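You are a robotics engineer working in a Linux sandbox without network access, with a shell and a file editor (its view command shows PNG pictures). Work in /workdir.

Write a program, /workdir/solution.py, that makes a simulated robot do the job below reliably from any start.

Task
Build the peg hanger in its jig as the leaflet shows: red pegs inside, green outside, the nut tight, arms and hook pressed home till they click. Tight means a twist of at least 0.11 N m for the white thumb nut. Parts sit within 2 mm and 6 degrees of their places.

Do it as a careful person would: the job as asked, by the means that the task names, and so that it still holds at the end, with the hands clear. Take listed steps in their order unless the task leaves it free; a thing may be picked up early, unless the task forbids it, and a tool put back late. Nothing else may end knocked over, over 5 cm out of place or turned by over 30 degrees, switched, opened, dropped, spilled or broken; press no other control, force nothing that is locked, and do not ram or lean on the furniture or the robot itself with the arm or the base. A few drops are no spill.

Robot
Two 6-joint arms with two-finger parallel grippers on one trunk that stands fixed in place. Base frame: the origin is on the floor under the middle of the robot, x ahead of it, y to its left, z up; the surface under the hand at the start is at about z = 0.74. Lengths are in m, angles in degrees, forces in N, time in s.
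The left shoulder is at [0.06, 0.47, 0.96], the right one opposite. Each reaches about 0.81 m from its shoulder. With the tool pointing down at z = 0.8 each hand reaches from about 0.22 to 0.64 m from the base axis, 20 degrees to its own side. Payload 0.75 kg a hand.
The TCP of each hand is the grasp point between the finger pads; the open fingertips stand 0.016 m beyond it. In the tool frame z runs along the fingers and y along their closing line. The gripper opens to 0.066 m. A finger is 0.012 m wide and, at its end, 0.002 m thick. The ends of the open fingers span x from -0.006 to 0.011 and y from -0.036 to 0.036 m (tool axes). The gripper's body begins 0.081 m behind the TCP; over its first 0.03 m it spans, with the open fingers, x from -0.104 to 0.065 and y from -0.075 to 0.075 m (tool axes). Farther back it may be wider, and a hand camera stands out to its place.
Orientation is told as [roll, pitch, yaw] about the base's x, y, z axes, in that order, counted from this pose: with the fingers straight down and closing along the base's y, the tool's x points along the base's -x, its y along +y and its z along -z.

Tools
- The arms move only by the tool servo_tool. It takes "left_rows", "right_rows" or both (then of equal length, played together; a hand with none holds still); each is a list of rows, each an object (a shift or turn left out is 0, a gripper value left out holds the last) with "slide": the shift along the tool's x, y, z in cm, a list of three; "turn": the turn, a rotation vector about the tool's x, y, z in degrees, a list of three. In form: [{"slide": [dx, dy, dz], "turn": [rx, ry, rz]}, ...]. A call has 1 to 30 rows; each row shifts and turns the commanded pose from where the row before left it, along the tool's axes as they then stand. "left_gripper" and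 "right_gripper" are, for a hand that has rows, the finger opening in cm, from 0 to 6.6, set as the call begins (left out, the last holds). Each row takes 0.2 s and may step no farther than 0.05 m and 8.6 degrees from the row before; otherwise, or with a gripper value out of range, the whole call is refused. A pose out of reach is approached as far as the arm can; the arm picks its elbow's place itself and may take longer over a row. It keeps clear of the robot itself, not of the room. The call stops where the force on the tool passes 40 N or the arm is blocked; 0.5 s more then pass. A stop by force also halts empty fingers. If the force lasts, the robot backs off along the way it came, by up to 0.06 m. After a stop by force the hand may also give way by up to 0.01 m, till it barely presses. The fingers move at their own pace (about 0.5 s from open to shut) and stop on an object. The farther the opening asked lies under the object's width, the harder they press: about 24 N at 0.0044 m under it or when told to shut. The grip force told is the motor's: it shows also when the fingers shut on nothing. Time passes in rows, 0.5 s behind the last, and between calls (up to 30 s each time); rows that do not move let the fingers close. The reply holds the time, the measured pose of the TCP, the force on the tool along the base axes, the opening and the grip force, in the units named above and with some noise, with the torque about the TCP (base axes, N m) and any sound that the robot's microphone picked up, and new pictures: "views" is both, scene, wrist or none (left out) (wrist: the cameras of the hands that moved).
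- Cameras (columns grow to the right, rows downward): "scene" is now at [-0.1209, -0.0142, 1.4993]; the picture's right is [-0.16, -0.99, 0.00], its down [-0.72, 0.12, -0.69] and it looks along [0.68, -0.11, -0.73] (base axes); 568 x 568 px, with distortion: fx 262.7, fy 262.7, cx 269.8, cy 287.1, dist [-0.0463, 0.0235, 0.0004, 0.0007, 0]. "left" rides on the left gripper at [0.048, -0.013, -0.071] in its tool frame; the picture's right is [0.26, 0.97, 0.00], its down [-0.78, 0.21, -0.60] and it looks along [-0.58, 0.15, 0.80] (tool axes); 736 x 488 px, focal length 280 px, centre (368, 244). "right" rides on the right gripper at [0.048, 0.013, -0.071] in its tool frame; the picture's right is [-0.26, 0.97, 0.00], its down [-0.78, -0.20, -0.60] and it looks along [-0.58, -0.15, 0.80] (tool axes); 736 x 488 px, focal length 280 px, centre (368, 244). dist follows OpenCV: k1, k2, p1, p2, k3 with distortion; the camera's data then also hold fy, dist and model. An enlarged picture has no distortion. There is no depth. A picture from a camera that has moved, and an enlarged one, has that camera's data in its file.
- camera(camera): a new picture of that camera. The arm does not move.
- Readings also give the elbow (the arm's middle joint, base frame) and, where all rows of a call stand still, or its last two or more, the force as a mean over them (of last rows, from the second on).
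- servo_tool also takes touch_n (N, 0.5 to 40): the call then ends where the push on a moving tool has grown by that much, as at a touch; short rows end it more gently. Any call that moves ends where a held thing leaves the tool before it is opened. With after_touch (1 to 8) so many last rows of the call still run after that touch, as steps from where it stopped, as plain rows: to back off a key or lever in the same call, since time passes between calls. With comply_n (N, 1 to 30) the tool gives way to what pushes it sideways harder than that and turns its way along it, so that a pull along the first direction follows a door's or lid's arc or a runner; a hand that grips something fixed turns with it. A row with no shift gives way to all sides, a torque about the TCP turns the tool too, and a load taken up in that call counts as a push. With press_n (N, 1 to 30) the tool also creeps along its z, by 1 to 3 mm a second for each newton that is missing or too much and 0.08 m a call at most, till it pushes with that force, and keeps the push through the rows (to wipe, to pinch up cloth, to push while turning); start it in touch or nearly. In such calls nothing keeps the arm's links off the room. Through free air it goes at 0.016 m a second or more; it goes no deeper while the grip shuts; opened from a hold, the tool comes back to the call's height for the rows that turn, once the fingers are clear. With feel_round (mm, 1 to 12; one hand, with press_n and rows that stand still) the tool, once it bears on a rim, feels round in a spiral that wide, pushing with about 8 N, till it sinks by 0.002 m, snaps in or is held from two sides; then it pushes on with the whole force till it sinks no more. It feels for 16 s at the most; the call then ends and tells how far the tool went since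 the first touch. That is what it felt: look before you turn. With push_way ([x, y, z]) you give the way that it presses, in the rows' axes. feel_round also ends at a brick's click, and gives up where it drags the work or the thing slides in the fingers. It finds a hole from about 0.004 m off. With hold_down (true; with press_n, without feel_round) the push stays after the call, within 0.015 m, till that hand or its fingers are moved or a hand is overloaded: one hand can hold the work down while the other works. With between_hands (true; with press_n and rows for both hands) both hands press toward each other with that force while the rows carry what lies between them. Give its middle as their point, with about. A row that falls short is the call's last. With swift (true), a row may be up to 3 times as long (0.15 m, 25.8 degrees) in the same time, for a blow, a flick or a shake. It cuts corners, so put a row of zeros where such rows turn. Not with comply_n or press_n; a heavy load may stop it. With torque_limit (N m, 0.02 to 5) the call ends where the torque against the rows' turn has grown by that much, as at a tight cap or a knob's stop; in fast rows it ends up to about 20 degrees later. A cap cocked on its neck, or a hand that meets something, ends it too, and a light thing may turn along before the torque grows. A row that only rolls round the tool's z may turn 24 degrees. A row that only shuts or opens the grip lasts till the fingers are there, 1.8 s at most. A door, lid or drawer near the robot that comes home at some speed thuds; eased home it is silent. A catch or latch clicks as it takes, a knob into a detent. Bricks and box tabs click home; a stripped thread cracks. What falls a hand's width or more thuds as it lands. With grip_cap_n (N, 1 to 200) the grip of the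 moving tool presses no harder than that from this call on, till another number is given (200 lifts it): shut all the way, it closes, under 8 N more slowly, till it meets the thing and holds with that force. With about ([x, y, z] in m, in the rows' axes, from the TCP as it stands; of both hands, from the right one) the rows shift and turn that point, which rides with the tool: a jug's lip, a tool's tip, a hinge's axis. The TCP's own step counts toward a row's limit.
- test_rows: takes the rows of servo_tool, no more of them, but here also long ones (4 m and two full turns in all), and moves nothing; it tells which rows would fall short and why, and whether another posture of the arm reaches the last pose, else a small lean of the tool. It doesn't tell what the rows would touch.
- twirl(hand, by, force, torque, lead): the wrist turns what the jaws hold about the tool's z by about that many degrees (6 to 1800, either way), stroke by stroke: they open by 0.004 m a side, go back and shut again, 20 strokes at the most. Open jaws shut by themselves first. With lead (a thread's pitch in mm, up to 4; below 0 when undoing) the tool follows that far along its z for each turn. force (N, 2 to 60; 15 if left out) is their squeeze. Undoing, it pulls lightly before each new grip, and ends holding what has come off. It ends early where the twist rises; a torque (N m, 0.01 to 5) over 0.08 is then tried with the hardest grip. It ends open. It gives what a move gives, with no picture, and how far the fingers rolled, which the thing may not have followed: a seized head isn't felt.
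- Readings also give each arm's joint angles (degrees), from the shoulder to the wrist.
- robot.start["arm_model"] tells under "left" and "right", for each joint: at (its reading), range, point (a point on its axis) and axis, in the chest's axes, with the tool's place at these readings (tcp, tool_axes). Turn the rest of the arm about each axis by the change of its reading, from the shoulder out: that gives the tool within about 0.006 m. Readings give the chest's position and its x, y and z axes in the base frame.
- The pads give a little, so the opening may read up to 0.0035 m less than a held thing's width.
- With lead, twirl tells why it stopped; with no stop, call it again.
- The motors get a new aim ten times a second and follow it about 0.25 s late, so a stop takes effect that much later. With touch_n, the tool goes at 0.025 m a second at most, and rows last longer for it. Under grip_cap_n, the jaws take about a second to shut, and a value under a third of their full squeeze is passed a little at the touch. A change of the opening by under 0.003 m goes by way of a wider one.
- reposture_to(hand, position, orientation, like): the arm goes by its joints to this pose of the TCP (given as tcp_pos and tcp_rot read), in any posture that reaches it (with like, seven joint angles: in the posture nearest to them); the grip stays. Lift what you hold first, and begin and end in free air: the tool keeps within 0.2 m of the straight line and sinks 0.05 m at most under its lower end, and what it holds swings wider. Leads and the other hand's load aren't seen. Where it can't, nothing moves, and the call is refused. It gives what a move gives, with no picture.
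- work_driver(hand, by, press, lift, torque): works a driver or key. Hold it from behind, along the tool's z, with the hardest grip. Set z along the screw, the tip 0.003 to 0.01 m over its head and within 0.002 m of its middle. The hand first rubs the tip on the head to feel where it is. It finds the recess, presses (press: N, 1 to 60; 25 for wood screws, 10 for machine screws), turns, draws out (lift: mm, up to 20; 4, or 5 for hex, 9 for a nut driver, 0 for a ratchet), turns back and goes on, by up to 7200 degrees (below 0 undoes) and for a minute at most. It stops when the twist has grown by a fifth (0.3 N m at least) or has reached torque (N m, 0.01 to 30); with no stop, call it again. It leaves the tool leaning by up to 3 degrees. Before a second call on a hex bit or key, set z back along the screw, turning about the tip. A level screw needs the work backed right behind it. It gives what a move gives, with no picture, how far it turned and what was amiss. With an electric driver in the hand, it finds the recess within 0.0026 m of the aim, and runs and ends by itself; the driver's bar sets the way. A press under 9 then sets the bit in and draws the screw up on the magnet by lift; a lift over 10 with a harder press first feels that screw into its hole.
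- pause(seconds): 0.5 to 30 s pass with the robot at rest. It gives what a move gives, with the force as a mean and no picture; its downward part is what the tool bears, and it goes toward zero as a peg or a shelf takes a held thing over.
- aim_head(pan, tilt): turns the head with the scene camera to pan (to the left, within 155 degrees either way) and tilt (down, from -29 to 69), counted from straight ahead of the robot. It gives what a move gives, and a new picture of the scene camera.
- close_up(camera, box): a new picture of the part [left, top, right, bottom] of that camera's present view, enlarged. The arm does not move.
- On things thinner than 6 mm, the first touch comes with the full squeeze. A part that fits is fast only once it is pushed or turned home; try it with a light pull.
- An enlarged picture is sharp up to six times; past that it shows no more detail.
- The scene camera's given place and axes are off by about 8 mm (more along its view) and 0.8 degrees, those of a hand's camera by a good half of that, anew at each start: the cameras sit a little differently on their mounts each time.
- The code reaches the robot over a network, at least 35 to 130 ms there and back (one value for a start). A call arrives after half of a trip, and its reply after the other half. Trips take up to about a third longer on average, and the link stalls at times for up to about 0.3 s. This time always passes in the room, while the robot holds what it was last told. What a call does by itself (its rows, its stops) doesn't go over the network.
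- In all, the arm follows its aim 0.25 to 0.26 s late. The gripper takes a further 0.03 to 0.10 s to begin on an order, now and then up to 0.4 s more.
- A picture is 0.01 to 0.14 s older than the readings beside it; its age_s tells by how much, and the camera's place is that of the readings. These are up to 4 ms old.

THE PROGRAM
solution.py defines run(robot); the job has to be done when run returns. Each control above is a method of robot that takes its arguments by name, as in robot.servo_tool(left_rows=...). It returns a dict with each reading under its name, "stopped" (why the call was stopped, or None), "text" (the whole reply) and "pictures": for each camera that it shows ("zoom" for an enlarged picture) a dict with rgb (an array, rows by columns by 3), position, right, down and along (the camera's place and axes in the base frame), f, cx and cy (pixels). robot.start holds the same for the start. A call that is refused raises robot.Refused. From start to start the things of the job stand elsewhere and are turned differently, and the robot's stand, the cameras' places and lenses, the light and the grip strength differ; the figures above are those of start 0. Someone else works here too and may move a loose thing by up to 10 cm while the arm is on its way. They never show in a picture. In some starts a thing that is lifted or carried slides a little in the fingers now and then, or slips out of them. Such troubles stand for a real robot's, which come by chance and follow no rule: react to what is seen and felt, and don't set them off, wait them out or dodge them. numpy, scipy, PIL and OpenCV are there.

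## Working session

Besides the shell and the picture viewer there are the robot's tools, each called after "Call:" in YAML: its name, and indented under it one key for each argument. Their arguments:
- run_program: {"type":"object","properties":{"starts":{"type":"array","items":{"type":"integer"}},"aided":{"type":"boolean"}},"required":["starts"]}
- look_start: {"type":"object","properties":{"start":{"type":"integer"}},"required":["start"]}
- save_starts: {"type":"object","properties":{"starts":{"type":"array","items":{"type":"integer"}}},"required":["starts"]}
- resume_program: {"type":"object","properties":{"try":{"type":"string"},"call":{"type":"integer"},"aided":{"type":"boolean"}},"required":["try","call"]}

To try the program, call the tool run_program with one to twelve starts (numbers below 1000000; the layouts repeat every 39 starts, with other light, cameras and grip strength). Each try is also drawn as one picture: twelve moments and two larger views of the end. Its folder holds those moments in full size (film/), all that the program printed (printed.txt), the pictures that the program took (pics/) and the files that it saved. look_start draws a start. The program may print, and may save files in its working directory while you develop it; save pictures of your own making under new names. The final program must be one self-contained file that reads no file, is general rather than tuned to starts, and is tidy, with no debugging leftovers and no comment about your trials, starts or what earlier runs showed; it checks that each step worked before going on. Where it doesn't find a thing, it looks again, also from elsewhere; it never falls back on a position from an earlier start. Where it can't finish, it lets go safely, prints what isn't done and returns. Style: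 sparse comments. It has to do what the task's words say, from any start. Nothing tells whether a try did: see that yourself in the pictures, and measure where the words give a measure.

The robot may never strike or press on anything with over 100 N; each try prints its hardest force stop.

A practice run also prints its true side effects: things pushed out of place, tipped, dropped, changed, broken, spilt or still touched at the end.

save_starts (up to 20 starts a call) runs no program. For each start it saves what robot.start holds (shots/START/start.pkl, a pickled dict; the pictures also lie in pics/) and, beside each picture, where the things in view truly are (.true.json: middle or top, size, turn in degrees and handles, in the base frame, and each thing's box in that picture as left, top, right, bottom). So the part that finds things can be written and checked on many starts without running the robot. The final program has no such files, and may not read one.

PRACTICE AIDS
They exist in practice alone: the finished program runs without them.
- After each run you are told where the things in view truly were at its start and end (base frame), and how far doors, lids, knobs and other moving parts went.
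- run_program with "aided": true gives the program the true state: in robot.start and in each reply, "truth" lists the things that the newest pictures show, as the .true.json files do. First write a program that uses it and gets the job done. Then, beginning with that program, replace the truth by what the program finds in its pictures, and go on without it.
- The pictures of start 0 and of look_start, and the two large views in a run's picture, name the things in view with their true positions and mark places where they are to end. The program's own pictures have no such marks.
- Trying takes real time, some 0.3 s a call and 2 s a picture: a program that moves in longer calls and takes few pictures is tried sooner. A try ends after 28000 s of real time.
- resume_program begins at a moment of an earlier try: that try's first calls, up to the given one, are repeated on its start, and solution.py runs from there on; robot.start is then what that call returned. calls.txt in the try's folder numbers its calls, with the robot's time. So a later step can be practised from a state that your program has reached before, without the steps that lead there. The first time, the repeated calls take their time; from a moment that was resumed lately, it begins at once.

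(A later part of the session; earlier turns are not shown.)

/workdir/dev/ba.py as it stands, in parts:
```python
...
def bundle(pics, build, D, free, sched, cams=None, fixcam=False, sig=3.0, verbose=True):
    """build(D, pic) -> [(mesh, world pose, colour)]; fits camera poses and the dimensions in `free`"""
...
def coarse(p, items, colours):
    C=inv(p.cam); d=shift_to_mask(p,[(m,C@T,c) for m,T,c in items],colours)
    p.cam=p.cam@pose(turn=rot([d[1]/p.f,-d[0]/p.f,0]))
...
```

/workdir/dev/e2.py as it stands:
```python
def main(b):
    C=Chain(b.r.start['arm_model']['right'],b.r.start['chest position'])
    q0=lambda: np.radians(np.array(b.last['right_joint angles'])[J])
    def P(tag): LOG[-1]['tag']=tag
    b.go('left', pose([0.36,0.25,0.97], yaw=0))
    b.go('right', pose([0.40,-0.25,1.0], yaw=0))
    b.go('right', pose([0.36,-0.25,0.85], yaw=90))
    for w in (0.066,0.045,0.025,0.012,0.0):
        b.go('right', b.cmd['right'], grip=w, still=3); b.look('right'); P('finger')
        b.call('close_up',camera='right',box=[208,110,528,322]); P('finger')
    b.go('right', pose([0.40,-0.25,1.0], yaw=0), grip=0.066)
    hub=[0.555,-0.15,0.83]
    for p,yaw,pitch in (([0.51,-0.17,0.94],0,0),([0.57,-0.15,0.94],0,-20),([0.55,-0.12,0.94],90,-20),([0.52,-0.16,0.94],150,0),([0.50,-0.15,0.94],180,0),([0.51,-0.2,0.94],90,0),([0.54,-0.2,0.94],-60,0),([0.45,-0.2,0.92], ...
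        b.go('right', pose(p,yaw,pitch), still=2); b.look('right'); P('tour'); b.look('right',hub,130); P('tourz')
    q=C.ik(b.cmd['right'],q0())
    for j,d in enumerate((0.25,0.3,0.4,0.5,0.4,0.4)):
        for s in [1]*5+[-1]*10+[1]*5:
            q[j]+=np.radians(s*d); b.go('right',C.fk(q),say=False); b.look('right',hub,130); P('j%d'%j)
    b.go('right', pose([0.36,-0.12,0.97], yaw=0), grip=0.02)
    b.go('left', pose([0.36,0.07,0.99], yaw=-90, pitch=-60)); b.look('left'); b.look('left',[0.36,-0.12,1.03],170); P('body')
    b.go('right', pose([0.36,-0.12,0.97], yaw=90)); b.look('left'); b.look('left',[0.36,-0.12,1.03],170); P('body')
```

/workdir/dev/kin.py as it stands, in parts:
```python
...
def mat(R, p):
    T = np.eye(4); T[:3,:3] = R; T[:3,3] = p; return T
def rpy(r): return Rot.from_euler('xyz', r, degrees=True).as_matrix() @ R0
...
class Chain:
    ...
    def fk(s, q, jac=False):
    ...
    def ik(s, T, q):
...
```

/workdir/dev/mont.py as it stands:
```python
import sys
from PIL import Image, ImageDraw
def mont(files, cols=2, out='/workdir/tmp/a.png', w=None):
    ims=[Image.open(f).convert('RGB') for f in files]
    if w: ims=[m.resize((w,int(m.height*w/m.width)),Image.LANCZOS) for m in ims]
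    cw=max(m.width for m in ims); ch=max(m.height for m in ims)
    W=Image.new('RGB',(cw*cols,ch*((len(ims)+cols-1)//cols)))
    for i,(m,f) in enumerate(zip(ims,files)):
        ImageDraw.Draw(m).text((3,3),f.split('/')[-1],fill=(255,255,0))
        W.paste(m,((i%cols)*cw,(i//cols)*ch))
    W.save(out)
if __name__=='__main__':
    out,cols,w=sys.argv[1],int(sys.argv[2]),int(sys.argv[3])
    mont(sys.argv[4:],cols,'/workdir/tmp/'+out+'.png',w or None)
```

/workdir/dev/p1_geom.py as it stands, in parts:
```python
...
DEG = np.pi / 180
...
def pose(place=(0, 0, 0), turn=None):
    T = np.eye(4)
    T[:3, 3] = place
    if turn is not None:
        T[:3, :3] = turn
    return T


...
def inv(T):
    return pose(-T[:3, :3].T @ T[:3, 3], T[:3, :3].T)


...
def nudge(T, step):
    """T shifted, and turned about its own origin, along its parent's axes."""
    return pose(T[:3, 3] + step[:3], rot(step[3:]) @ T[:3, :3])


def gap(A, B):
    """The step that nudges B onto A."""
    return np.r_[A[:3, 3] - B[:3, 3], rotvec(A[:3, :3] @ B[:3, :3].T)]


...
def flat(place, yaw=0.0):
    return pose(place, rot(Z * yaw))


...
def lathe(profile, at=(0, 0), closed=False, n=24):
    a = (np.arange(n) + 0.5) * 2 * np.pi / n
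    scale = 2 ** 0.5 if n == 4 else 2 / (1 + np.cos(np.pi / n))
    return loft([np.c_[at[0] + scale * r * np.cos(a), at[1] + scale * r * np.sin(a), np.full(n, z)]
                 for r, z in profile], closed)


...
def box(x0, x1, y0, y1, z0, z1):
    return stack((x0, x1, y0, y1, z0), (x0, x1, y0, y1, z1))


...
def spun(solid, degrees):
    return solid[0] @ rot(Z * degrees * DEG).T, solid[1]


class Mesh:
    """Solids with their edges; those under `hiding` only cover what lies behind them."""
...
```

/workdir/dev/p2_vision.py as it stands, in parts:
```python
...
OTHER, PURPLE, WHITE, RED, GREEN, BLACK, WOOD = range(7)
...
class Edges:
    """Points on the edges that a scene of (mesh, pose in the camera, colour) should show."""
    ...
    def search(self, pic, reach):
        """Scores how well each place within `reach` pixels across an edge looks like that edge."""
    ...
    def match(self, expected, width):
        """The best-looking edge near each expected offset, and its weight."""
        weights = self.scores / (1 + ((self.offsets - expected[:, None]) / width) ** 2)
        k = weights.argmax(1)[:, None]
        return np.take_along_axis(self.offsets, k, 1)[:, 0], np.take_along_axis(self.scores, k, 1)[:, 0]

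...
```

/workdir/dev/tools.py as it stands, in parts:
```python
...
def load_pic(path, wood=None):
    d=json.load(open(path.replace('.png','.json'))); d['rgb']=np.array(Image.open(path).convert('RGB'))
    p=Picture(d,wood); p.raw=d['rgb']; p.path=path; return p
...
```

Call:
run_program:
  starts: [1,7,12,15]
  aided: true

```text
start 1: the program ran to its end; ended at 164 s after 299 calls; force stops 0; side effects: none; picture: runs/004_start1/film.png
truly, at the start (base frame, m): white hanger arm middle [0.616, 0.241, 0.759], turned 2.0 degrees; red hanging peg middle [0.52, -0.376, 0.792], turned -90.0 degrees; green hanging peg middle [0.6, -0.376, 0.792], turned -90.0 degrees; white hanger arm middle [0.618, 0.181, 0.759], turned 2.0 degrees; red hanging peg middle [0.52, -0.426, 0.792], turned -90.0 degrees; green hanging peg middle [0.6, -0.426, 0.792], turned -90.0 degrees; white hanger arm middle [0.619, 0.121, 0.759], turned 2.0 degrees; red hanging peg middle [0.52, -0.476, 0.792], turned -90.0 degrees; green hanging peg middle [0.6, -0.476, 0.792], turned -90.0 degrees; white hanger arm middle [0.621, 0.061, 0.759], turned 2.0 degrees; red hanging peg middle [0.519, -0.526, 0.792], turned -90.0 degrees; green hanging peg middle [0.599, -0.526, 0.792], turned -90.0 degrees; purple cover disc middle [0.498, 0.227, 0.754], turned 92.0 degrees; white thumb nut middle [0.5, 0.147, 0.755], turned 92.0 degrees; purple swivel hook middle [0.502, 0.067, 0.795], turned -88.0 degrees; peg board middle [0.57, -0.451, 0.777], turned -90.0 degrees
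truly, at the end (base frame, m): red hanging peg middle [0.52, -0.376, 0.792], turned -90.0 degrees; green hanging peg middle [0.6, -0.376, 0.792], turned -90.0 degrees; white hanger arm middle [0.618, 0.181, 0.759], turned 2.0 degrees; red hanging peg middle [0.52, -0.426, 0.792], turned -90.0 degrees; green hanging peg middle [0.6, -0.426, 0.792], turned -90.0 degrees; white hanger arm middle [0.619, 0.121, 0.759], turned 2.0 degrees; red hanging peg middle [0.52, -0.476, 0.792], turned -90.0 degrees; green hanging peg middle [0.6, -0.476, 0.792], turned -90.0 degrees; white hanger arm middle [0.621, 0.061, 0.759], turned 2.0 degrees; red hanging peg middle [0.519, -0.526, 0.792], turned -90.0 degrees; green hanging peg middle [0.599, -0.526, 0.792], turned -90.0 degrees; purple cover disc middle [0.498, 0.227, 0.754], turned 92.0 degrees; white thumb nut middle [0.5, 0.147, 0.755], turned 92.0 degrees; purple swivel hook middle [0.502, 0.067, 0.795], turned -88.0 degrees; purple hanger hub middle [0.555, -0.15, 0.84], turned -90.0 degrees; hanger jig middle [0.555, -0.15, 0.785], turned -90.0 degrees
ght 2.82 times; it has an f, cx and cy of its own wall 0.54
246 zoom right 2.82 times; it has an f, cx and cy of its own wall 0.56
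248 zoom right 2.82 times; it has an f, cx and cy of its own wall 0.74
250 zoom right 2.82 times; it has an f, cx and cy of its own wall 0.50
252 zoom right 2.82 times; it has an f, cx and cy of its own wall 0.50
254 zoom right 2.82 times; it has an f, cx and cy of its own wall 0.49
256 zoom right 2.82 times; it has an f, cx and cy of its own wall 0.52
258 zoom right 2.82 times; it has an f, cx and cy of its own wall 0.49
260 zoom right 2.82 times; it has an f, cx and cy of its own wall 0.50
262 zoom right 2.82 times; it has an f, cx and cy of its own wall 0.52
264 zoom right 2.82 times; it has an f, cx and cy of its own wall 0.54
266 zoom right 2.82 times; it has an f, cx and cy of its own wall 0.69
268 zoom right 2.82 times; it has an f, cx and cy of its own wall 0.46
270 zoom right 2.82 times; it has an f, cx and cy of its own wall 0.58
272 zoom right 2.82 times; it has an f, cx and cy of its own wall 0.55
274 zoom right 2.82 times; it has an f, cx and cy of its own wall 0.54
276 zoom right 2.82 times; it has an f, cx and cy of its own wall 0.57
278 zoom right 2.82 times; it has an f, cx and cy of its own wall 0.48
280 zoom right 2.82 times; it has an f, cx and cy of its own wall 0.51
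282 zoom right 2.82 times; it has an f, cx and cy of its own wall 0.57
284 zoom right 2.82 times; it has an f, cx and cy of its own wall 0.70
286 zoom right 2.82 times; it has an f, cx and cy of its own wall 0.50
288 zoom right 2.82 times; it has an f, cx and cy of its own wall 0.55
290 zoom right 2.82 times; it has an f, cx and cy of its own wall 0.59
292 zoom right 2.82 times; it has an f, cx and cy of its own wall 0.51
293 right t 157.1 pos [ 0.3634 -0.1238  0.9567] err mm [  3.4  -3.8 -13.3] deg [-2.  -0.   0.8] F [4.3, 4.6, -0.4] q [49.4, 22.8, 0.0, 78.2, -1.3, 80.5, 48.8] w 0.0201 None wall 0.70
294 left t 160.7 pos [0.3559 0.0704 0.989 ] err mm [-4.1  0.4 -1. ] deg [0.8 0.2 0. ] F [-4.1, 2.6, 0.4] q [37.6, 10.9, 0.0, 109.6, 75.5, 44.7, -103.5] w 0.066 None wall 1.40
295 camera left wall 0.99
296 zoom left 2.16 times; it has an f, cx and cy of its own wall 0.59
297 right t 164.2 pos [ 0.3613 -0.125   0.9561] err mm [  1.3  -5.  -13.9] deg [-2.2  0.2 -0.6] F [-0.7, -1.7, -2.3] q [49.4, 22.6, 0.0, 78.6, -1.3, 80.6, -39.8] w 0.0201 None wall 1.16
298 camera left wall 0.63
299 zoom left 2.16 times; it has an f, cx and cy of its own wall 0.50

start 7: the program ran to its end; ended at 170 s after 299 calls; force stops 0; side effects: none; picture: runs/004_start7/film.png
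truly, at the start (base frame, m): white hanger arm middle [0.614, 0.245, 0.759], turned 0.0 degrees; red hanging peg middle [0.506, -0.384, 0.792], turned -86.0 degrees; green hanging peg middle [0.586, -0.378, 0.792], turned -86.0 degrees; white hanger arm middle [0.614, 0.185, 0.759], turned 0.0 degrees; red hanging peg middle [0.51, -0.434, 0.792], turned -86.0 degrees; green hanging peg middle [0.59, -0.427, 0.792], turned -86.0 degrees; white hanger arm middle [0.614, 0.125, 0.759], turned 0.0 degrees; red hanging peg middle [0.514, -0.483, 0.792], turned -86.0 degrees; green hanging peg middle [0.594, -0.477, 0.792], turned -86.0 degrees; white hanger arm middle [0.614, 0.065, 0.759], turned 0.0 degrees; red hanging peg middle [0.518, -0.533, 0.792], turned -86.0 degrees; green hanging peg middle [0.598, -0.527, 0.792], turned -86.0 degrees; purple cover disc middle [0.495, 0.235, 0.754], turned 90.0 degrees; white thumb nut middle [0.495, 0.155, 0.755], turned 90.0 degrees; purple swivel hook middle [0.495, 0.075, 0.795], turned -90.0 degrees; peg board middle [0.562, -0.455, 0.777], turned -86.0 degrees
truly, at the end (base frame, m): white hanger arm middle [0.614, 0.245, 0.759], turned 0.0 degrees; red hanging peg middle [0.506, -0.384, 0.792], turned -86.0 degrees; green hanging peg middle [0.586, -0.378, 0.792], turned -86.0 degrees; white hanger arm middle [0.614, 0.185, 0.759], turned 0.0 degrees; red hanging peg middle [0.51, -0.434, 0.792], turned -86.0 degrees; green hanging peg middle [0.59, -0.427, 0.792], turned -86.0 degrees; white hanger arm middle [0.614, 0.125, 0.759], turned 0.0 degrees; red hanging peg middle [0.514, -0.483, 0.792], turned -86.0 degrees; green hanging peg middle [0.594, -0.477, 0.792], turned -86.0 degrees; white hanger arm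 middle [0.614, 0.065, 0.759], turned 0.0 degrees; red hanging peg middle [0.518, -0.533, 0.792], turned -86.0 degrees; green hanging peg middle [0.598, -0.527, 0.792], turned -86.0 degrees; purple cover disc middle [0.495, 0.235, 0.754], turned 90.0 degrees; white thumb nut middle [0.495, 0.155, 0.755], turned 90.0 degrees; purple swivel hook middle [0.495, 0.075, 0.795], turned -90.0 degrees; purple hanger hub middle [0.555, -0.15, 0.84], turned -90.0 degrees
ht 2.82 times; it has an f, cx and cy of its own wall 0.47
246 zoom right 2.82 times; it has an f, cx and cy of its own wall 0.65
248 zoom right 2.82 times; it has an f, cx and cy of its own wall 0.47
250 zoom right 2.82 times; it has an f, cx and cy of its own wall 0.51
252 zoom right 2.82 times; it has an f, cx and cy of its own wall 0.49
254 zoom right 2.82 times; it has an f, cx and cy of its own wall 0.47
256 zoom right 2.82 times; it has an f, cx and cy of its own wall 0.47
258 zoom right 2.82 times; it has an f, cx and cy of its own wall 0.46
260 zoom right 2.82 times; it has an f, cx and cy of its own wall 0.40
262 zoom right 2.82 times; it has an f, cx and cy of its own wall 0.42
264 zoom right 2.82 times; it has an f, cx and cy of its own wall 0.62
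266 zoom right 2.82 times; it has an f, cx and cy of its own wall 0.45
268 zoom right 2.82 times; it has an f, cx and cy of its own wall 0.43
270 zoom right 2.82 times; it has an f, cx and cy of its own wall 0.41
272 zoom right 2.82 times; it has an f, cx and cy of its own wall 0.40
274 zoom right 2.82 times; it has an f, cx and cy of its own wall 0.43
276 zoom right 2.82 times; it has an f, cx and cy of its own wall 0.46
278 zoom right 2.82 times; it has an f, cx and cy of its own wall 0.40
280 zoom right 2.82 times; it has an f, cx and cy of its own wall 0.42
282 zoom right 2.82 times; it has an f, cx and cy of its own wall 0.58
284 zoom right 2.82 times; it has an f, cx and cy of its own wall 0.41
286 zoom right 2.82 times; it has an f, cx and cy of its own wall 0.46
288 zoom right 2.82 times; it has an f, cx and cy of its own wall 0.44
290 zoom right 2.82 times; it has an f, cx and cy of its own wall 0.42
292 zoom right 2.82 times; it has an f, cx and cy of its own wall 0.44
293 right t 162.8 pos [ 0.3639 -0.1222  0.9561] err mm [  3.9  -2.2 -13.9] deg [-1.8 -0.1  0.5] F [4.1, 5.6, 0.7] q [49.4, 22.9, 0.0, 78.1, -1.2, 80.2, 49.0] w 0.0196 None wall 0.68
294 left t 166.4 pos [0.3571 0.0704 0.9877] err mm [-2.9  0.4 -2.3] deg [ 0.5  0.3 -0.2] F [-4.1, 2.4, 1.1] q [37.3, 11.3, 0.0, 109.4, 75.9, 45.2, -104.2] w 0.0659 None wall 1.34
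295 camera left wall 1.06
296 zoom left 2.16 times; it has an f, cx and cy of its own wall 0.56
297 right t 169.8 pos [ 0.3624 -0.1233  0.956 ] err mm [  2.4  -3.3 -14. ] deg [-1.9  0.1 -0.6] F [4.0, 3.4, -0.8] q [49.4, 22.8, 0.0, 78.3, -1.2, 80.5, -39.8] w 0.0196 None wall 1.26
298 camera left wall 0.56
299 zoom left 2.16 times; it has an f, cx and cy of its own wall 0.50

start 12: the program ran to its end; ended at 156 s after 299 calls; force stops 0; side effects: none; picture: runs/004_start12/film.png
truly, at the start (base frame, m): white hanger arm middle [0.613, 0.245, 0.759], turned 0.0 degrees; red hanging peg middle [0.508, -0.383, 0.792], turned -90.0 degrees; green hanging peg middle [0.588, -0.384, 0.792], turned -90.0 degrees; white hanger arm middle [0.613, 0.185, 0.759], turned 0.0 degrees; red hanging peg middle [0.508, -0.433, 0.792], turned -90.0 degrees; green hanging peg middle [0.588, -0.434, 0.792], turned -90.0 degrees; white hanger arm middle [0.613, 0.125, 0.759], turned 0.0 degrees; red hanging peg middle [0.507, -0.483, 0.792], turned -90.0 degrees; green hanging peg middle [0.587, -0.484, 0.792], turned -90.0 degrees; white hanger arm middle [0.613, 0.065, 0.759], turned 0.0 degrees; red hanging peg middle [0.507, -0.533, 0.792], turned -90.0 degrees; green hanging peg middle [0.587, -0.534, 0.792], turned -90.0 degrees; purple cover disc middle [0.495, 0.235, 0.754], turned 90.0 degrees; white thumb nut middle [0.495, 0.155, 0.755], turned 90.0 degrees; purple swivel hook middle [0.495, 0.075, 0.795], turned -90.0 degrees; arm board middle [0.575, 0.155, 0.75], turned -90.0 degrees
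truly, at the end (base frame, m): red hanging peg middle [0.508, -0.383, 0.792], turned -90.0 degrees; green hanging peg middle [0.588, -0.384, 0.792], turned -90.0 degrees; white hanger arm middle [0.613, 0.185, 0.759], turned 0.0 degrees; red hanging peg middle [0.508, -0.433, 0.792], turned -90.0 degrees; green hanging peg middle [0.588, -0.434, 0.792], turned -90.0 degrees; white hanger arm middle [0.613, 0.125, 0.759], turned 0.0 degrees; red hanging peg middle [0.507, -0.483, 0.792], turned -90.0 degrees; green hanging peg middle [0.587, -0.484, 0.792], turned -90.0 degrees; white hanger arm middle [0.613, 0.065, 0.759], turned 0.0 degrees; red hanging peg middle [0.507, -0.533, 0.792], turned -90.0 degrees; green hanging peg middle [0.587, -0.534, 0.792], turned -90.0 degrees; purple cover disc middle [0.495, 0.235, 0.754], turned 90.0 degrees; white thumb nut middle [0.495, 0.155, 0.755], turned 90.0 degrees; purple swivel hook middle [0.495, 0.075, 0.795], turned -90.0 degrees; purple hanger hub middle [0.555, -0.15, 0.84], turned -90.0 degrees; hanger jig middle [0.555, -0.15, 0.785], turned -90.0 degrees
m right 2.83 times; it has an f, cx and cy of its own wall 0.40
246 zoom right 2.83 times; it has an f, cx and cy of its own wall 0.40
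248 zoom right 2.83 times; it has an f, cx and cy of its own wall 0.40
250 zoom right 2.83 times; it has an f, cx and cy of its own wall 0.43
252 zoom right 2.83 times; it has an f, cx and cy of its own wall 0.41
254 zoom right 2.83 times; it has an f, cx and cy of its own wall 0.60
256 zoom right 2.83 times; it has an f, cx and cy of its own wall 0.45
258 zoom right 2.83 times; it has an f, cx and cy of its own wall 0.46
260 zoom right 2.83 times; it has an f, cx and cy of its own wall 0.51
262 zoom right 2.83 times; it has an f, cx and cy of its own wall 0.52
264 zoom right 2.83 times; it has an f, cx and cy of its own wall 0.40
266 zoom right 2.83 times; it has an f, cx and cy of its own wall 0.39
268 zoom right 2.83 times; it has an f, cx and cy of its own wall 0.41
270 zoom right 2.83 times; it has an f, cx and cy of its own wall 0.39
272 zoom right 2.83 times; it has an f, cx and cy of its own wall 0.57
274 zoom right 2.83 times; it has an f, cx and cy of its own wall 0.42
276 zoom right 2.83 times; it has an f, cx and cy of its own wall 0.40
278 zoom right 2.83 times; it has an f, cx and cy of its own wall 0.43
280 zoom right 2.83 times; it has an f, cx and cy of its own wall 0.44
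282 zoom right 2.83 times; it has an f, cx and cy of its own wall 0.40
284 zoom right 2.83 times; it has an f, cx and cy of its own wall 0.39
286 zoom right 2.83 times; it has an f, cx and cy of its own wall 0.40
288 zoom right 2.83 times; it has an f, cx and cy of its own wall 0.40
290 zoom right 2.83 times; it has an f, cx and cy of its own wall 0.41
292 zoom right 2.83 times; it has an f, cx and cy of its own wall 0.60
293 right t 149.3 pos [ 0.3624 -0.1244  0.9554] err mm [  2.4  -4.4 -14.6] deg [-2.   0.4  0.6] F [5.2, 4.6, 0.9] q [49.3, 22.8, 0.0, 78.4, -1.0, 80.6, 48.8] w 0.02 None wall 0.63
294 left t 152.9 pos [0.3549 0.0718 0.988 ] err mm [-5.1  1.8 -2. ] deg [ 0.7  0.1 -0.1] F [-4.6, 2.7, -0.1] q [37.5, 10.8, 0.0, 110.0, 75.9, 44.8, -104.2] w 0.066 None wall 1.31
295 camera left wall 0.66
296 zoom left 2.16 times; it has an f, cx and cy of its own wall 0.47
297 right t 156.1 pos [ 0.3618 -0.1249  0.956 ] err mm [  1.8  -4.9 -14. ] deg [-1.9  0.2 -0.6] F [2.9, 2.8, 0.5] q [49.3, 22.5, 0.0, 78.8, -1.1, 80.3, -40.0] w 0.02 None wall 1.22
298 camera left wall 0.73
299 zoom left 2.16 times; it has an f, cx and cy of its own wall 0.45

start 15: the program ran to its end; ended at 177 s after 299 calls; force stops 0; side effects: none; picture: runs/004_start15/film.png
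truly, at the start (base frame, m): white hanger arm middle [0.623, 0.238, 0.759], turned -7.0 degrees; red hanging peg middle [0.509, -0.391, 0.792], turned -81.0 degrees; green hanging peg middle [0.588, -0.378, 0.792], turned -81.0 degrees; white hanger arm middle [0.616, 0.179, 0.759], turned -7.0 degrees; red hanging peg middle [0.517, -0.44, 0.792], turned -81.0 degrees; green hanging peg middle [0.596, -0.428, 0.792], turned -81.0 degrees; white hanger arm middle [0.609, 0.119, 0.759], turned -7.0 degrees; red hanging peg middle [0.524, -0.489, 0.792], turned -81.0 degrees; green hanging peg middle [0.603, -0.477, 0.792], turned -81.0 degrees; white hanger arm middle [0.602, 0.059, 0.759], turned -7.0 degrees; red hanging peg middle [0.532, -0.539, 0.792], turned -81.0 degrees; green hanging peg middle [0.611, -0.526, 0.792], turned -81.0 degrees; purple cover disc middle [0.504, 0.242, 0.754], turned 83.0 degrees; white thumb nut middle [0.495, 0.163, 0.755], turned 83.0 degrees; purple swivel hook middle [0.485, 0.083, 0.795], turned -97.0 degrees; dish cloth middle [0.316, 0.494, 0.74], its own corners [[0.189, 0.624, 0.741], [0.184, 0.375, 0.741], [0.437, 0.368, 0.741], [0.441, 0.617, 0.741]], 100% lying open
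truly, at the end (base frame, m): white hanger arm middle [0.623, 0.238, 0.759], turned -7.0 degrees; red hanging peg middle [0.509, -0.391, 0.792], turned -81.0 degrees; green hanging peg middle [0.588, -0.378, 0.792], turned -81.0 degrees; white hanger arm middle [0.616, 0.179, 0.759], turned -7.0 degrees; red hanging peg middle [0.517, -0.44, 0.792], turned -81.0 degrees; green hanging peg middle [0.596, -0.428, 0.792], turned -81.0 degrees; white hanger arm middle [0.609, 0.119, 0.759], turned -7.0 degrees; red hanging peg middle [0.524, -0.489, 0.792], turned -81.0 degrees; green hanging peg middle [0.603, -0.477, 0.792], turned -81.0 degrees; white hanger arm middle [0.602, 0.059, 0.759], turned -7.0 degrees; red hanging peg middle [0.532, -0.539, 0.792], turned -81.0 degrees; green hanging peg middle [0.611, -0.526, 0.792], turned -81.0 degrees; purple cover disc middle [0.504, 0.242, 0.754], turned 83.0 degrees; white thumb nut middle [0.495, 0.163, 0.755], turned 83.0 degrees; purple swivel hook middle [0.485, 0.083, 0.795], turned -97.0 degrees; purple hanger hub middle [0.555, -0.15, 0.84], turned -90.0 degrees
ght 2.82 times; it has an f, cx and cy of its own wall 0.64
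246 zoom right 2.82 times; it has an f, cx and cy of its own wall 0.47
248 zoom right 2.82 times; it has an f, cx and cy of its own wall 0.47
250 zoom right 2.82 times; it has an f, cx and cy of its own wall 0.43
252 zoom right 2.82 times; it has an f, cx and cy of its own wall 0.44
254 zoom right 2.82 times; it has an f, cx and cy of its own wall 0.46
256 zoom right 2.82 times; it has an f, cx and cy of its own wall 0.54
258 zoom right 2.82 times; it has an f, cx and cy of its own wall 0.49
260 zoom right 2.82 times; it has an f, cx and cy of its own wall 0.66
262 zoom right 2.82 times; it has an f, cx and cy of its own wall 0.46
264 zoom right 2.82 times; it has an f, cx and cy of its own wall 0.41
266 zoom right 2.82 times; it has an f, cx and cy of its own wall 0.45
268 zoom right 2.82 times; it has an f, cx and cy of its own wall 0.43
270 zoom right 2.82 times; it has an f, cx and cy of its own wall 0.40
272 zoom right 2.82 times; it has an f, cx and cy of its own wall 0.42
274 zoom right 2.82 times; it has an f, cx and cy of its own wall 0.43
276 zoom right 2.82 times; it has an f, cx and cy of its own wall 0.44
278 zoom right 2.82 times; it has an f, cx and cy of its own wall 0.58
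280 zoom right 2.82 times; it has an f, cx and cy of its own wall 0.47
282 zoom right 2.82 times; it has an f, cx and cy of its own wall 0.46
284 zoom right 2.82 times; it has an f, cx and cy of its own wall 0.50
286 zoom right 2.82 times; it has an f, cx and cy of its own wall 0.41
288 zoom right 2.82 times; it has an f, cx and cy of its own wall 0.44
290 zoom right 2.82 times; it has an f, cx and cy of its own wall 0.45
292 zoom right 2.82 times; it has an f, cx and cy of its own wall 0.42
293 right t 169.9 pos [ 0.3639 -0.1221  0.9569] err mm [  3.9  -2.1 -13.1] deg [-1.9  0.1  0.6] F [4.3, 5.2, 0.4] q [49.3, 23.1, 0.0, 77.7, -1.2, 80.7, 48.9] w 0.0199 None wall 0.69
294 left t 173.5 pos [0.3561 0.0717 0.9872] err mm [-3.9  1.7 -2.8] deg [ 0.7 -0.1 -0.4] F [-4.3, 2.8, 0.8] q [37.4, 11.0, 0.0, 109.8, 75.8, 45.0, -104.5] w 0.066 None wall 1.30
295 camera left wall 0.85
296 zoom left 2.16 times; it has an f, cx and cy of its own wall 0.48
297 right t 176.9 pos [ 0.3618 -0.1238  0.9577] err mm [  1.8  -3.8 -12.3] deg [-1.9  0.2 -0.5] F [1.4, 1.4, -0.5] q [49.4, 22.6, 0.0, 78.3, -1.1, 80.7, -40.0] w 0.0199 None wall 1.36
298 camera left wall 0.57
299 zoom left 2.16 times; it has an f, cx and cy of its own wall 0.48
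```

```bash
cd /workdir; ls runs; ls -la --time-style=full-iso runs/*/log.pkl
```

```text
002_start0
003_start0
004_start1
004_start12
004_start15
004_start7
-rw-r--r-- 1 agent agent  354474 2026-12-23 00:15:38.758282844 +0000 runs/003_start0/log.pkl
-rw-r--r-- 1 agent agent 1192346 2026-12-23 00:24:49.297624145 +0000 runs/004_start1/log.pkl
-rw-r--r-- 1 agent agent 1191697 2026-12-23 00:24:41.545623818 +0000 runs/004_start12/log.pkl
-rw-r--r-- 1 agent agent 1191714 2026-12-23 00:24:51.113624221 +0000 runs/004_start15/log.pkl
-rw-r--r-- 1 agent agent 1192612 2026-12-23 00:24:46.901624044 +0000 runs/004_start7/log.pkl
```

```bash
cd /workdir/dev
cat > an2.py <<'EOF'
exec(open('ba.py').read())
import sys,os
from kin import Chain,rpy,J
def hubmesh():
    sock=lathe([(10.4,-12.5),(10.4,0),(7.9,0),(6.7,-1.4),(6.7,-12.5)],(20,0),True,4)
    hub=Mesh(lathe([(33,-15.4),(33,-12.5)],n=40),*[spun(sock,a) for a in (0,90,180,270)],lathe([(5.9,-12.5),(5.9,45.5),(4.45,48)]))
    post=box(94,102,-11.7,11.7,-74.5,-1)
    jig=Mesh(box(-30,30,-30,30,-31,-16.1),*[spun(post,a) for a in (0,90,180,270)],hiding=[box(-29.7,29.7,-29.7,29.7,-75,-31)])
    T=flat([0.555,-0.15,0.831]); return [(hub,T,PURPLE),(jig,T,WOOD)]
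HUB=hubmesh(); build=lambda D,p: HUB
def pics_of(run):
    L=pickle.load(open(run+'/log.pkl','rb')); F=sorted(f for f in glob.glob(run+'/pics/*.png') if not os.path.basename(f).startswith('000'))
    k=0; last=None
    for e in L:
        if e['name']=='servo_tool': last=e
        if e['reply'].get('pictures'): e['file']=F[k]; k+=1; e['move']=last
    return L
if __name__=='__main__':
  for run in sys.argv[1:]:
    L=pics_of(run); out=[]; corr=np.eye(4); wood=None
    for e in L:
        tag=e.get('tag','')
        if not(tag.startswith('tour') or tag.startswith('j')): continue
        p=load_pic(e['file'],wood if tag!='tour' else None); wood=p.wood; p.cam=p.told@corr
        if tag=='tour':
            coarse(p,HUB,[PURPLE]); bundle([p],build,{},[],[(8,0),(6,0),(4,0)],verbose=False)
        else: bundle([p],build,{},[],[(12,0),(6,0),(4,0)],verbose=False)
        corr=inv(p.told)@p.cam
        E=Edges(p,[(m,inv(p.cam)@T,c) for m,T,c in HUB],[0]); E.search(p,4); off,sc=E.match(np.zeros(len(E.item)),1)
        out.append(dict(tag=tag,told=p.told,cam=p.cam,reply=e['reply'] if 'right_tcp_pos' in e['reply'] else None,move=e['move'],inl=np.mean((abs(off)<1.2)&(sc>0.2))))
    pickle.dump(out,open(run+'/poses.pkl','wb'))
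    for o in out:
        if o['tag']=='tourz': d=gap(o['cam'],o['told']); print(d[:3]*1e3,d[3:]/DEG,'%.2f'%o['inl'],o['move']['reply']['right_joint angles'], o['reply'] is not None)
EOF
export OMP_NUM_THREADS=1 OPENBLAS_NUM_THREADS=1; (python3 an2.py ../runs/004_start1 ../runs/004_start12 > /tmp/o1 &  python3 an2.py ../runs/004_start7 ../runs/004_start15 > /tmp/o2; wait); cat /tmp/o1 /tmp/o2
```

```text
[-1.22 -4.28 13.06] [-0.28  2.04 -3.44] 0.70 [33.4, 41.4, 0.0, 50.6, -1.1, 88.9, 33.3] False
[-4.9  -4.69  8.83] [ 0.8   1.77 -3.72] 0.88 [35.8, 43.2, 0.0, 50.0, -12.9, 71.7, 37.9] False
[ 3.84  1.3  12.21] [-3.82  2.89 -2.97] 0.40 [30.3, 48.8, 0.0, 39.5, 16.1, 82.4, -60.5] False
[ 7.56 -6.28  9.5 ] [ 0.09  1.97 -3.42] 0.84 [33.8, 47.7, 0.0, 41.6, -0.9, 92.6, -115.7] False
[ 8.17 -3.94  8.92] [ 0.04  2.1  -3.48] 0.79 [35.9, 43.7, 0.0, 49.0, -1.1, 89.2, -143.4] False
[ 3.36 -8.15 11.67] [-0.04  1.84 -3.64] 0.78 [31.4, 38.2, 0.0, 58.5, -1.1, 85.0, -59.3] False
[ 0.02  0.16 11.48] [-0.13  2.13 -3.42] 0.88 [29.8, 44.9, 0.0, 44.4, -1.1, 91.5, 88.9] False
[-4.8  -8.47  8.03] [ 0.77  2.37 -3.99] 0.88 [35.4, 14.3, 0.0, 104.5, -5.3, 38.1, 9.0] False
[-3.06 -4.72  9.96] [-0.3   1.66 -3.77] 0.81 [47.6, 30.0, 0.0, 66.4, -8.6, 78.0, 48.6] False
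[-1.39 -8.12 11.51] [ 0.46  2.27 -3.69] 0.88 [24.6, 13.0, 0.0, 96.3, 3.6, 62.7, -27.1] False
[-2.65 -6.67 11.57] [ 0.24  2.1  -3.74] 0.81 [33.9, 35.1, 0.0, 64.6, -3.3, 71.3, 14.0] False
[  4.73  -0.9  -11.95] [ 0.04 -0.83  0.61] 0.85 [33.7, 41.8, 0.0, 50.6, -1.0, 88.8, 33.6] False
[ 8.55 -0.3  -8.01] [ 0.03 -0.78  1.  ] 0.89 [35.8, 43.0, 0.0, 50.4, -12.9, 71.7, 37.9] False
[ 1.91 12.25 -8.64] [-1.09 -0.93  0.39] 0.89 [30.3, 48.9, 0.0, 39.5, 16.2, 82.4, -60.7] False
[ -5.04   8.39 -10.12] [-1.13 -1.61  0.56] 0.89 [33.7, 47.2, 0.0, 42.7, -1.0, 91.9, -115.8] False
[ -7.45   5.48 -10.06] [-0.77 -1.87  0.67] 0.89 [35.9, 43.3, 0.0, 49.8, -1.2, 88.6, -143.9] False
[  1.42   8.19 -11.09] [-1.07 -0.94  0.65] 0.80 [31.3, 38.3, 0.0, 58.4, -1.0, 85.2, -59.5] False
[ -1.21  -4.26 -11.77] [ 0.15 -1.51  0.55] 0.89 [29.7, 44.3, 0.0, 45.5, -1.0, 91.1, 89.0] False
[ 8.66  4.97 -7.35] [-0.18 -0.67  1.3 ] 0.92 [35.4, 14.1, 0.0, 104.6, -5.4, 38.1, 9.1] False
[ 6.67 -0.24 -9.98] [ 0.36 -0.86  0.86] 0.84 [47.8, 29.9, 0.0, 65.9, -8.7, 78.8, 48.8] False
[ 6.37  5.23 -9.91] [-0.81 -0.56  0.92] 0.93 [24.2, 12.3, 0.0, 97.2, 3.7, 62.6, -27.5] False
[  7.32   2.03 -10.38] [-0.19 -0.67  0.85] 0.86 [33.6, 34.7, 0.0, 65.6, -3.2, 71.1, 13.9] False
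[ 9.6   4.82 -0.99] [-0.36  0.63 -1.28] 0.72 [33.4, 41.3, 0.0, 50.6, -1.0, 89.1, 33.5] False
[9.76 4.58 1.7 ] [ 0.18  0.62 -1.23] 0.83 [35.9, 43.4, 0.0, 49.4, -12.9, 72.4, 37.8] False
[-4.49  9.68  1.86] [-0.85  1.23 -0.76] 0.87 [30.2, 50.0, 0.0, 37.5, 16.0, 83.7, -60.3] False
[-10.27   0.68  -0.75] [-1.02  0.49 -1.2 ] 0.90 [33.6, 47.5, 0.0, 41.7, -1.0, 92.5, -115.9] False
[-9.03 -4.62 -0.68] [-0.94  0.27 -1.18] 0.88 [35.7, 44.3, 0.0, 47.8, -1.2, 89.9, -143.7] False
[-4.4   9.4  -0.92] [-0.83  0.76 -1.2 ] 0.83 [31.4, 38.4, 0.0, 58.1, -1.1, 85.2, -59.3] False
[ 8.45 -5.39 -1.62] [-0.38  0.23 -1.25] 0.86 [29.6, 44.4, 0.0, 45.3, -0.8, 91.3, 89.0] False
[6.57 8.8  2.67] [ 0.12  1.02 -0.85] 0.91 [35.3, 14.2, 0.0, 104.4, -5.7, 38.1, 9.2] False
[10.06  4.32  0.84] [-0.04  0.41 -1.22] 0.84 [47.9, 30.3, 0.0, 65.7, -8.6, 78.4, 48.8] False
[ 3.12 10.47  0.66] [-0.33  1.13 -0.98] 0.94 [24.1, 12.8, 0.0, 96.2, 3.9, 63.1, -27.5] False
[7.72 7.52 0.66] [-0.13  0.85 -1.11] 0.85 [33.8, 34.8, 0.0, 64.7, -3.3, 71.8, 14.2] False
[-0.9  -1.96 16.02] [ 2.46  2.63 -2.47] 0.71 [33.3, 41.4, 0.0, 51.2, -0.9, 88.6, 33.4] False
[-4.85 -2.85 11.94] [ 2.92  2.64 -2.69] 0.88 [35.7, 42.4, 0.0, 51.1, -13.1, 71.1, 37.9] False
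[  0.73 -10.98  12.2 ] [ 1.76  2.59 -2.16] 0.68 [30.2, 49.4, 0.0, 38.2, 16.2, 83.3, -60.4] False
[  5.21 -12.42   9.7 ] [ 3.04  2.   -2.24] 0.82 [33.9, 47.2, 0.0, 42.3, -1.0, 92.1, -115.7] False
[ 2.92 -9.63 10.29] [ 2.83  1.06 -2.59] 0.41 [35.8, 43.8, 0.0, 48.5, -1.0, 89.4, -143.6] False
[ -1.24 -10.67  10.68] [ 2.74  1.87 -2.73] 0.78 [31.3, 38.3, 0.0, 58.0, -1.1, 85.4, -59.5] False
[ 3.91 -0.72 15.86] [ 2.96  2.54 -2.22] 0.89 [29.7, 44.7, 0.0, 44.6, -0.8, 91.7, 88.9] False
[-7.09 -5.42 10.23] [ 2.55  2.39 -4.13] 0.91 [35.5, 14.1, 0.0, 104.7, -5.8, 37.8, 9.5] False
[-3.4  -1.78 13.81] [ 2.    2.97 -2.75] 0.80 [47.8, 29.9, 0.0, 65.6, -8.6, 78.9, 48.6] False
[-5.5  -6.09 12.17] [ 2.76  1.87 -3.41] 0.87 [24.1, 12.7, 0.0, 96.7, 3.9, 62.8, -27.8] False
[-4.27 -4.45 13.81] [ 2.6   2.51 -2.92] 0.81 [33.8, 35.2, 0.0, 64.1, -3.4, 72.2, 14.4] False
```

```bash
cd /workdir/dev; cat > an3.py <<'EOF'
exec(open('p1_geom.py').read())
import pickle,sys
from kin import Chain,rpy,J,mat
from scipy.optimize import least_squares
import matplotlib; matplotlib.use('Agg'); import matplotlib.pyplot as plt
np.set_printoptions(precision=2,suppress=True,linewidth=200)
fig,ax=plt.subplots(4,6,figsize=(20,11))
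for k,s in enumerate((1,7,12,15)):
    O=pickle.load(open('../runs/004_start%d/poses.pkl'%s,'rb')); S=pickle.load(open('../shots/%d/start.pkl'%s,'rb'))
    C=Chain(S['arm_model']['right'],S['chest position'])
    tcp=lambda o: mat(rpy(o['move']['reply']['right_tcp_rot']),o['move']['reply']['right_tcp_pos'])
    Ms=[inv(tcp(o))@o['told'] for o in O if o['tag'].startswith('j')]
    M=pose(np.mean([m[:3,3] for m in Ms],0),Rotation.from_matrix([m[:3,:3] for m in Ms]).mean().as_matrix())
    if k==0: print(np.round(M,5).tolist())
    for o in O:
        q=np.radians(np.array(o['move']['reply']['right_joint angles'])[J])
        o['q']=C.ik(o['told']@inv(M),q); o['qc']=C.ik(o['move']['cmd']['right'],q)
    T=[o for o in O if o['tag']=='tourz' and o['inl']>0.75]
    def res(x):
        return np.concatenate([gap(o['cam'],nudge(C.fk(o['q']+x[:6])@nudge(M,x[6:12]),np.r_[x[12:15],0,0,0]))*[1e3,1e3,1e3,300,300,300] for o in T]+[x[:6]/0.05,x[6:9]/0.004,x[9:12]/0.008,x[12:]/0.001])
    x=least_squares(res,np.zeros(15)).x
    print(s,'off',x[:6]/DEG,'mount',x[6:9]*1e3,x[9:12]/DEG,'base',x[12:]*1e3,'rms',np.sqrt((res(x)[:-15].reshape(-1,6)**2).mean(0))*[1,1,1,.19,.19,.19])
    Mt=nudge(M,x[6:12])
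    for j in range(6):
        A=[o for o in O if o['tag']=='j%d'%j]
        qt=np.array([C.ik(o['cam']@inv(Mt),o['q']) for o in A])/DEG; q=np.array([o['q'] for o in A])/DEG; qc=np.array([o['qc'] for o in A])/DEG
        a=ax[k,j]; a.plot(qc[:,j]-qc[0,j],'k.-'); a.plot(q[:,j]-qc[0,j],'b.-'); a.plot(qt[:,j]-x[j]/DEG-qc[0,j],'r.-'); a.grid(); a.set_title('start %d j%d'%(s,j+1))
plt.tight_layout(); plt.savefig('../tmp/a.png',dpi=80)
EOF
python3 an3.py
```

```text
Traceback (most recent call last):
  File "/workdir/dev/an3.py", line 5, in <module>
    import matplotlib; matplotlib.use('Agg'); import matplotlib.pyplot as plt
    ^^^^^^^^^^^^^^^^^
ModuleNotFoundError: No module named 'matplotlib'
```

View /workdir/tmp/a.png

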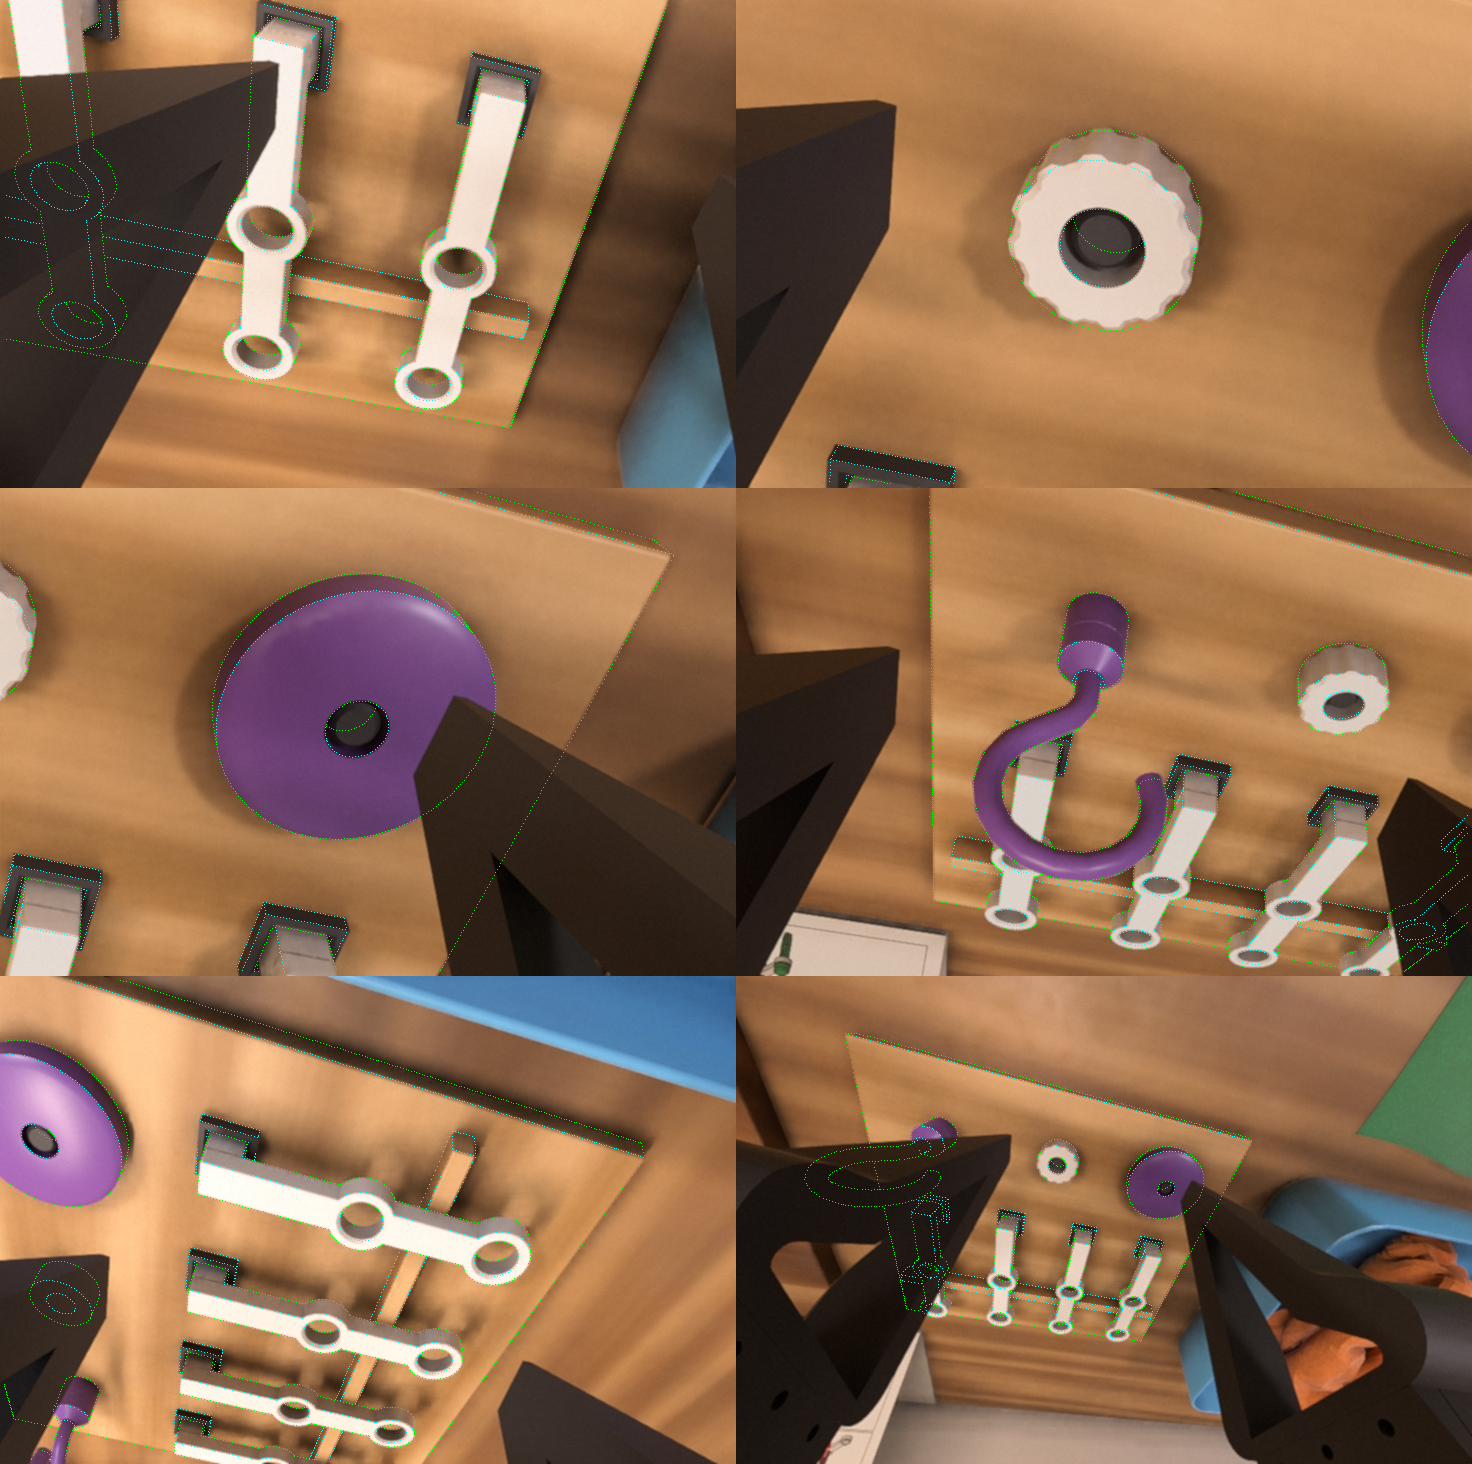

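```bash
cd /workdir/dev; cat > plot.py <<'EOF'
import cv2, numpy as np
def plot(series, title='', w=270, h=220, grid=0.5, xs=None):
    im=np.full((h,w,3),255,np.uint8); lo=min(np.min(s) for s in series); hi=max(np.max(s) for s in series)+1e-9
    Y=lambda v:int(h-8-(v-lo)/(hi-lo)*(h-26))
    for g in np.arange(np.ceil(lo/grid)*grid,hi,grid): cv2.line(im,(0,Y(g)),(w,Y(g)),(215,215,215)); cv2.putText(im,'%g'%round(g,4),(0,Y(g)),0,0.3,(90,90,90))
    for s,c in zip(series,((0,0,0),(255,0,0),(0,0,255),(0,160,0),(200,0,200),(0,160,200))):
        P=np.array([(22+i*(w-28)//max(1,len(s)-1),Y(v)) for i,v in enumerate(s)],np.int32); cv2.polylines(im,[P],False,c,1,cv2.LINE_AA)
        for p in P: cv2.circle(im,tuple(map(int,p)),2,c,-1)
    cv2.putText(im,title,(30,12),0,0.4,(0,0,0)); return im
def sheet(ims,cols,name='a'):
    ims=ims+[ims[0]*0]*(-len(ims)%cols); cv2.imwrite('/workdir/tmp/%s.png'%name,np.vstack([np.hstack(ims[i:i+cols]) for i in range(0,len(ims),cols)]))
EOF
python3 - <<'EOF'
s=open('an3.py').read()
s=s.replace("import matplotlib; matplotlib.use('Agg'); import matplotlib.pyplot as plt","from plot import *").replace("fig,ax=plt.subplots(4,6,figsize=(20,11))","ims=[]")
s=s[:s.index("        a=ax[k,j]")]+"        ims.append(plot([qc[:,j]-qc[0,j],q[:,j]-qc[0,j],qt[:,j]-x[j]/DEG-qc[0,j]],'start %d j%d'%(s,j+1)))\nsheet(ims,6)\n"
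open('an3.py','w').write(s)
EOF
python3 an3.py
```

```text
[[-0.25592, -0.77553, -0.57711, 0.04785], [0.9667, -0.20556, -0.15245, 0.01273], [-0.0004, -0.59691, 0.80231, -0.06996], [0.0, 0.0, 0.0, 1.0]]
1 off [-0.74  0.43 -0.68  1.13  1.96  2.58] mount [  5.45  -3.59 -10.68] [ 0.12 -0.08  0.12] base [1.99 0.5  0.43] rms [0.42 0.56 0.47 0.09 0.08 0.05]
7 off [ 0.08  0.26 -0.52 -0.25  0.98  1.3 ] mount [-8.89  3.62  1.59] [-0.37  0.18 -0.03] base [0.82 0.35 0.21] rms [0.21 0.23 0.21 0.07 0.04 0.03]
12 off [ 0.55 -0.14  0.35 -1.13 -1.08  0.01] mount [-6.21 -2.62 10.29] [-0.43  0.53  0.01] base [-1.05 -0.15 -0.21] rms [0.39 0.34 0.21 0.04 0.04 0.02]
15 off [-1.5  -0.23 -0.16  3.68  0.79  0.78] mount [ 5.28  1.59 -9.55] [0.26 0.18 0.02] base [ 0.52 -0.49  0.29] rms [0.4  0.35 0.27 0.09 0.08 0.03]
```

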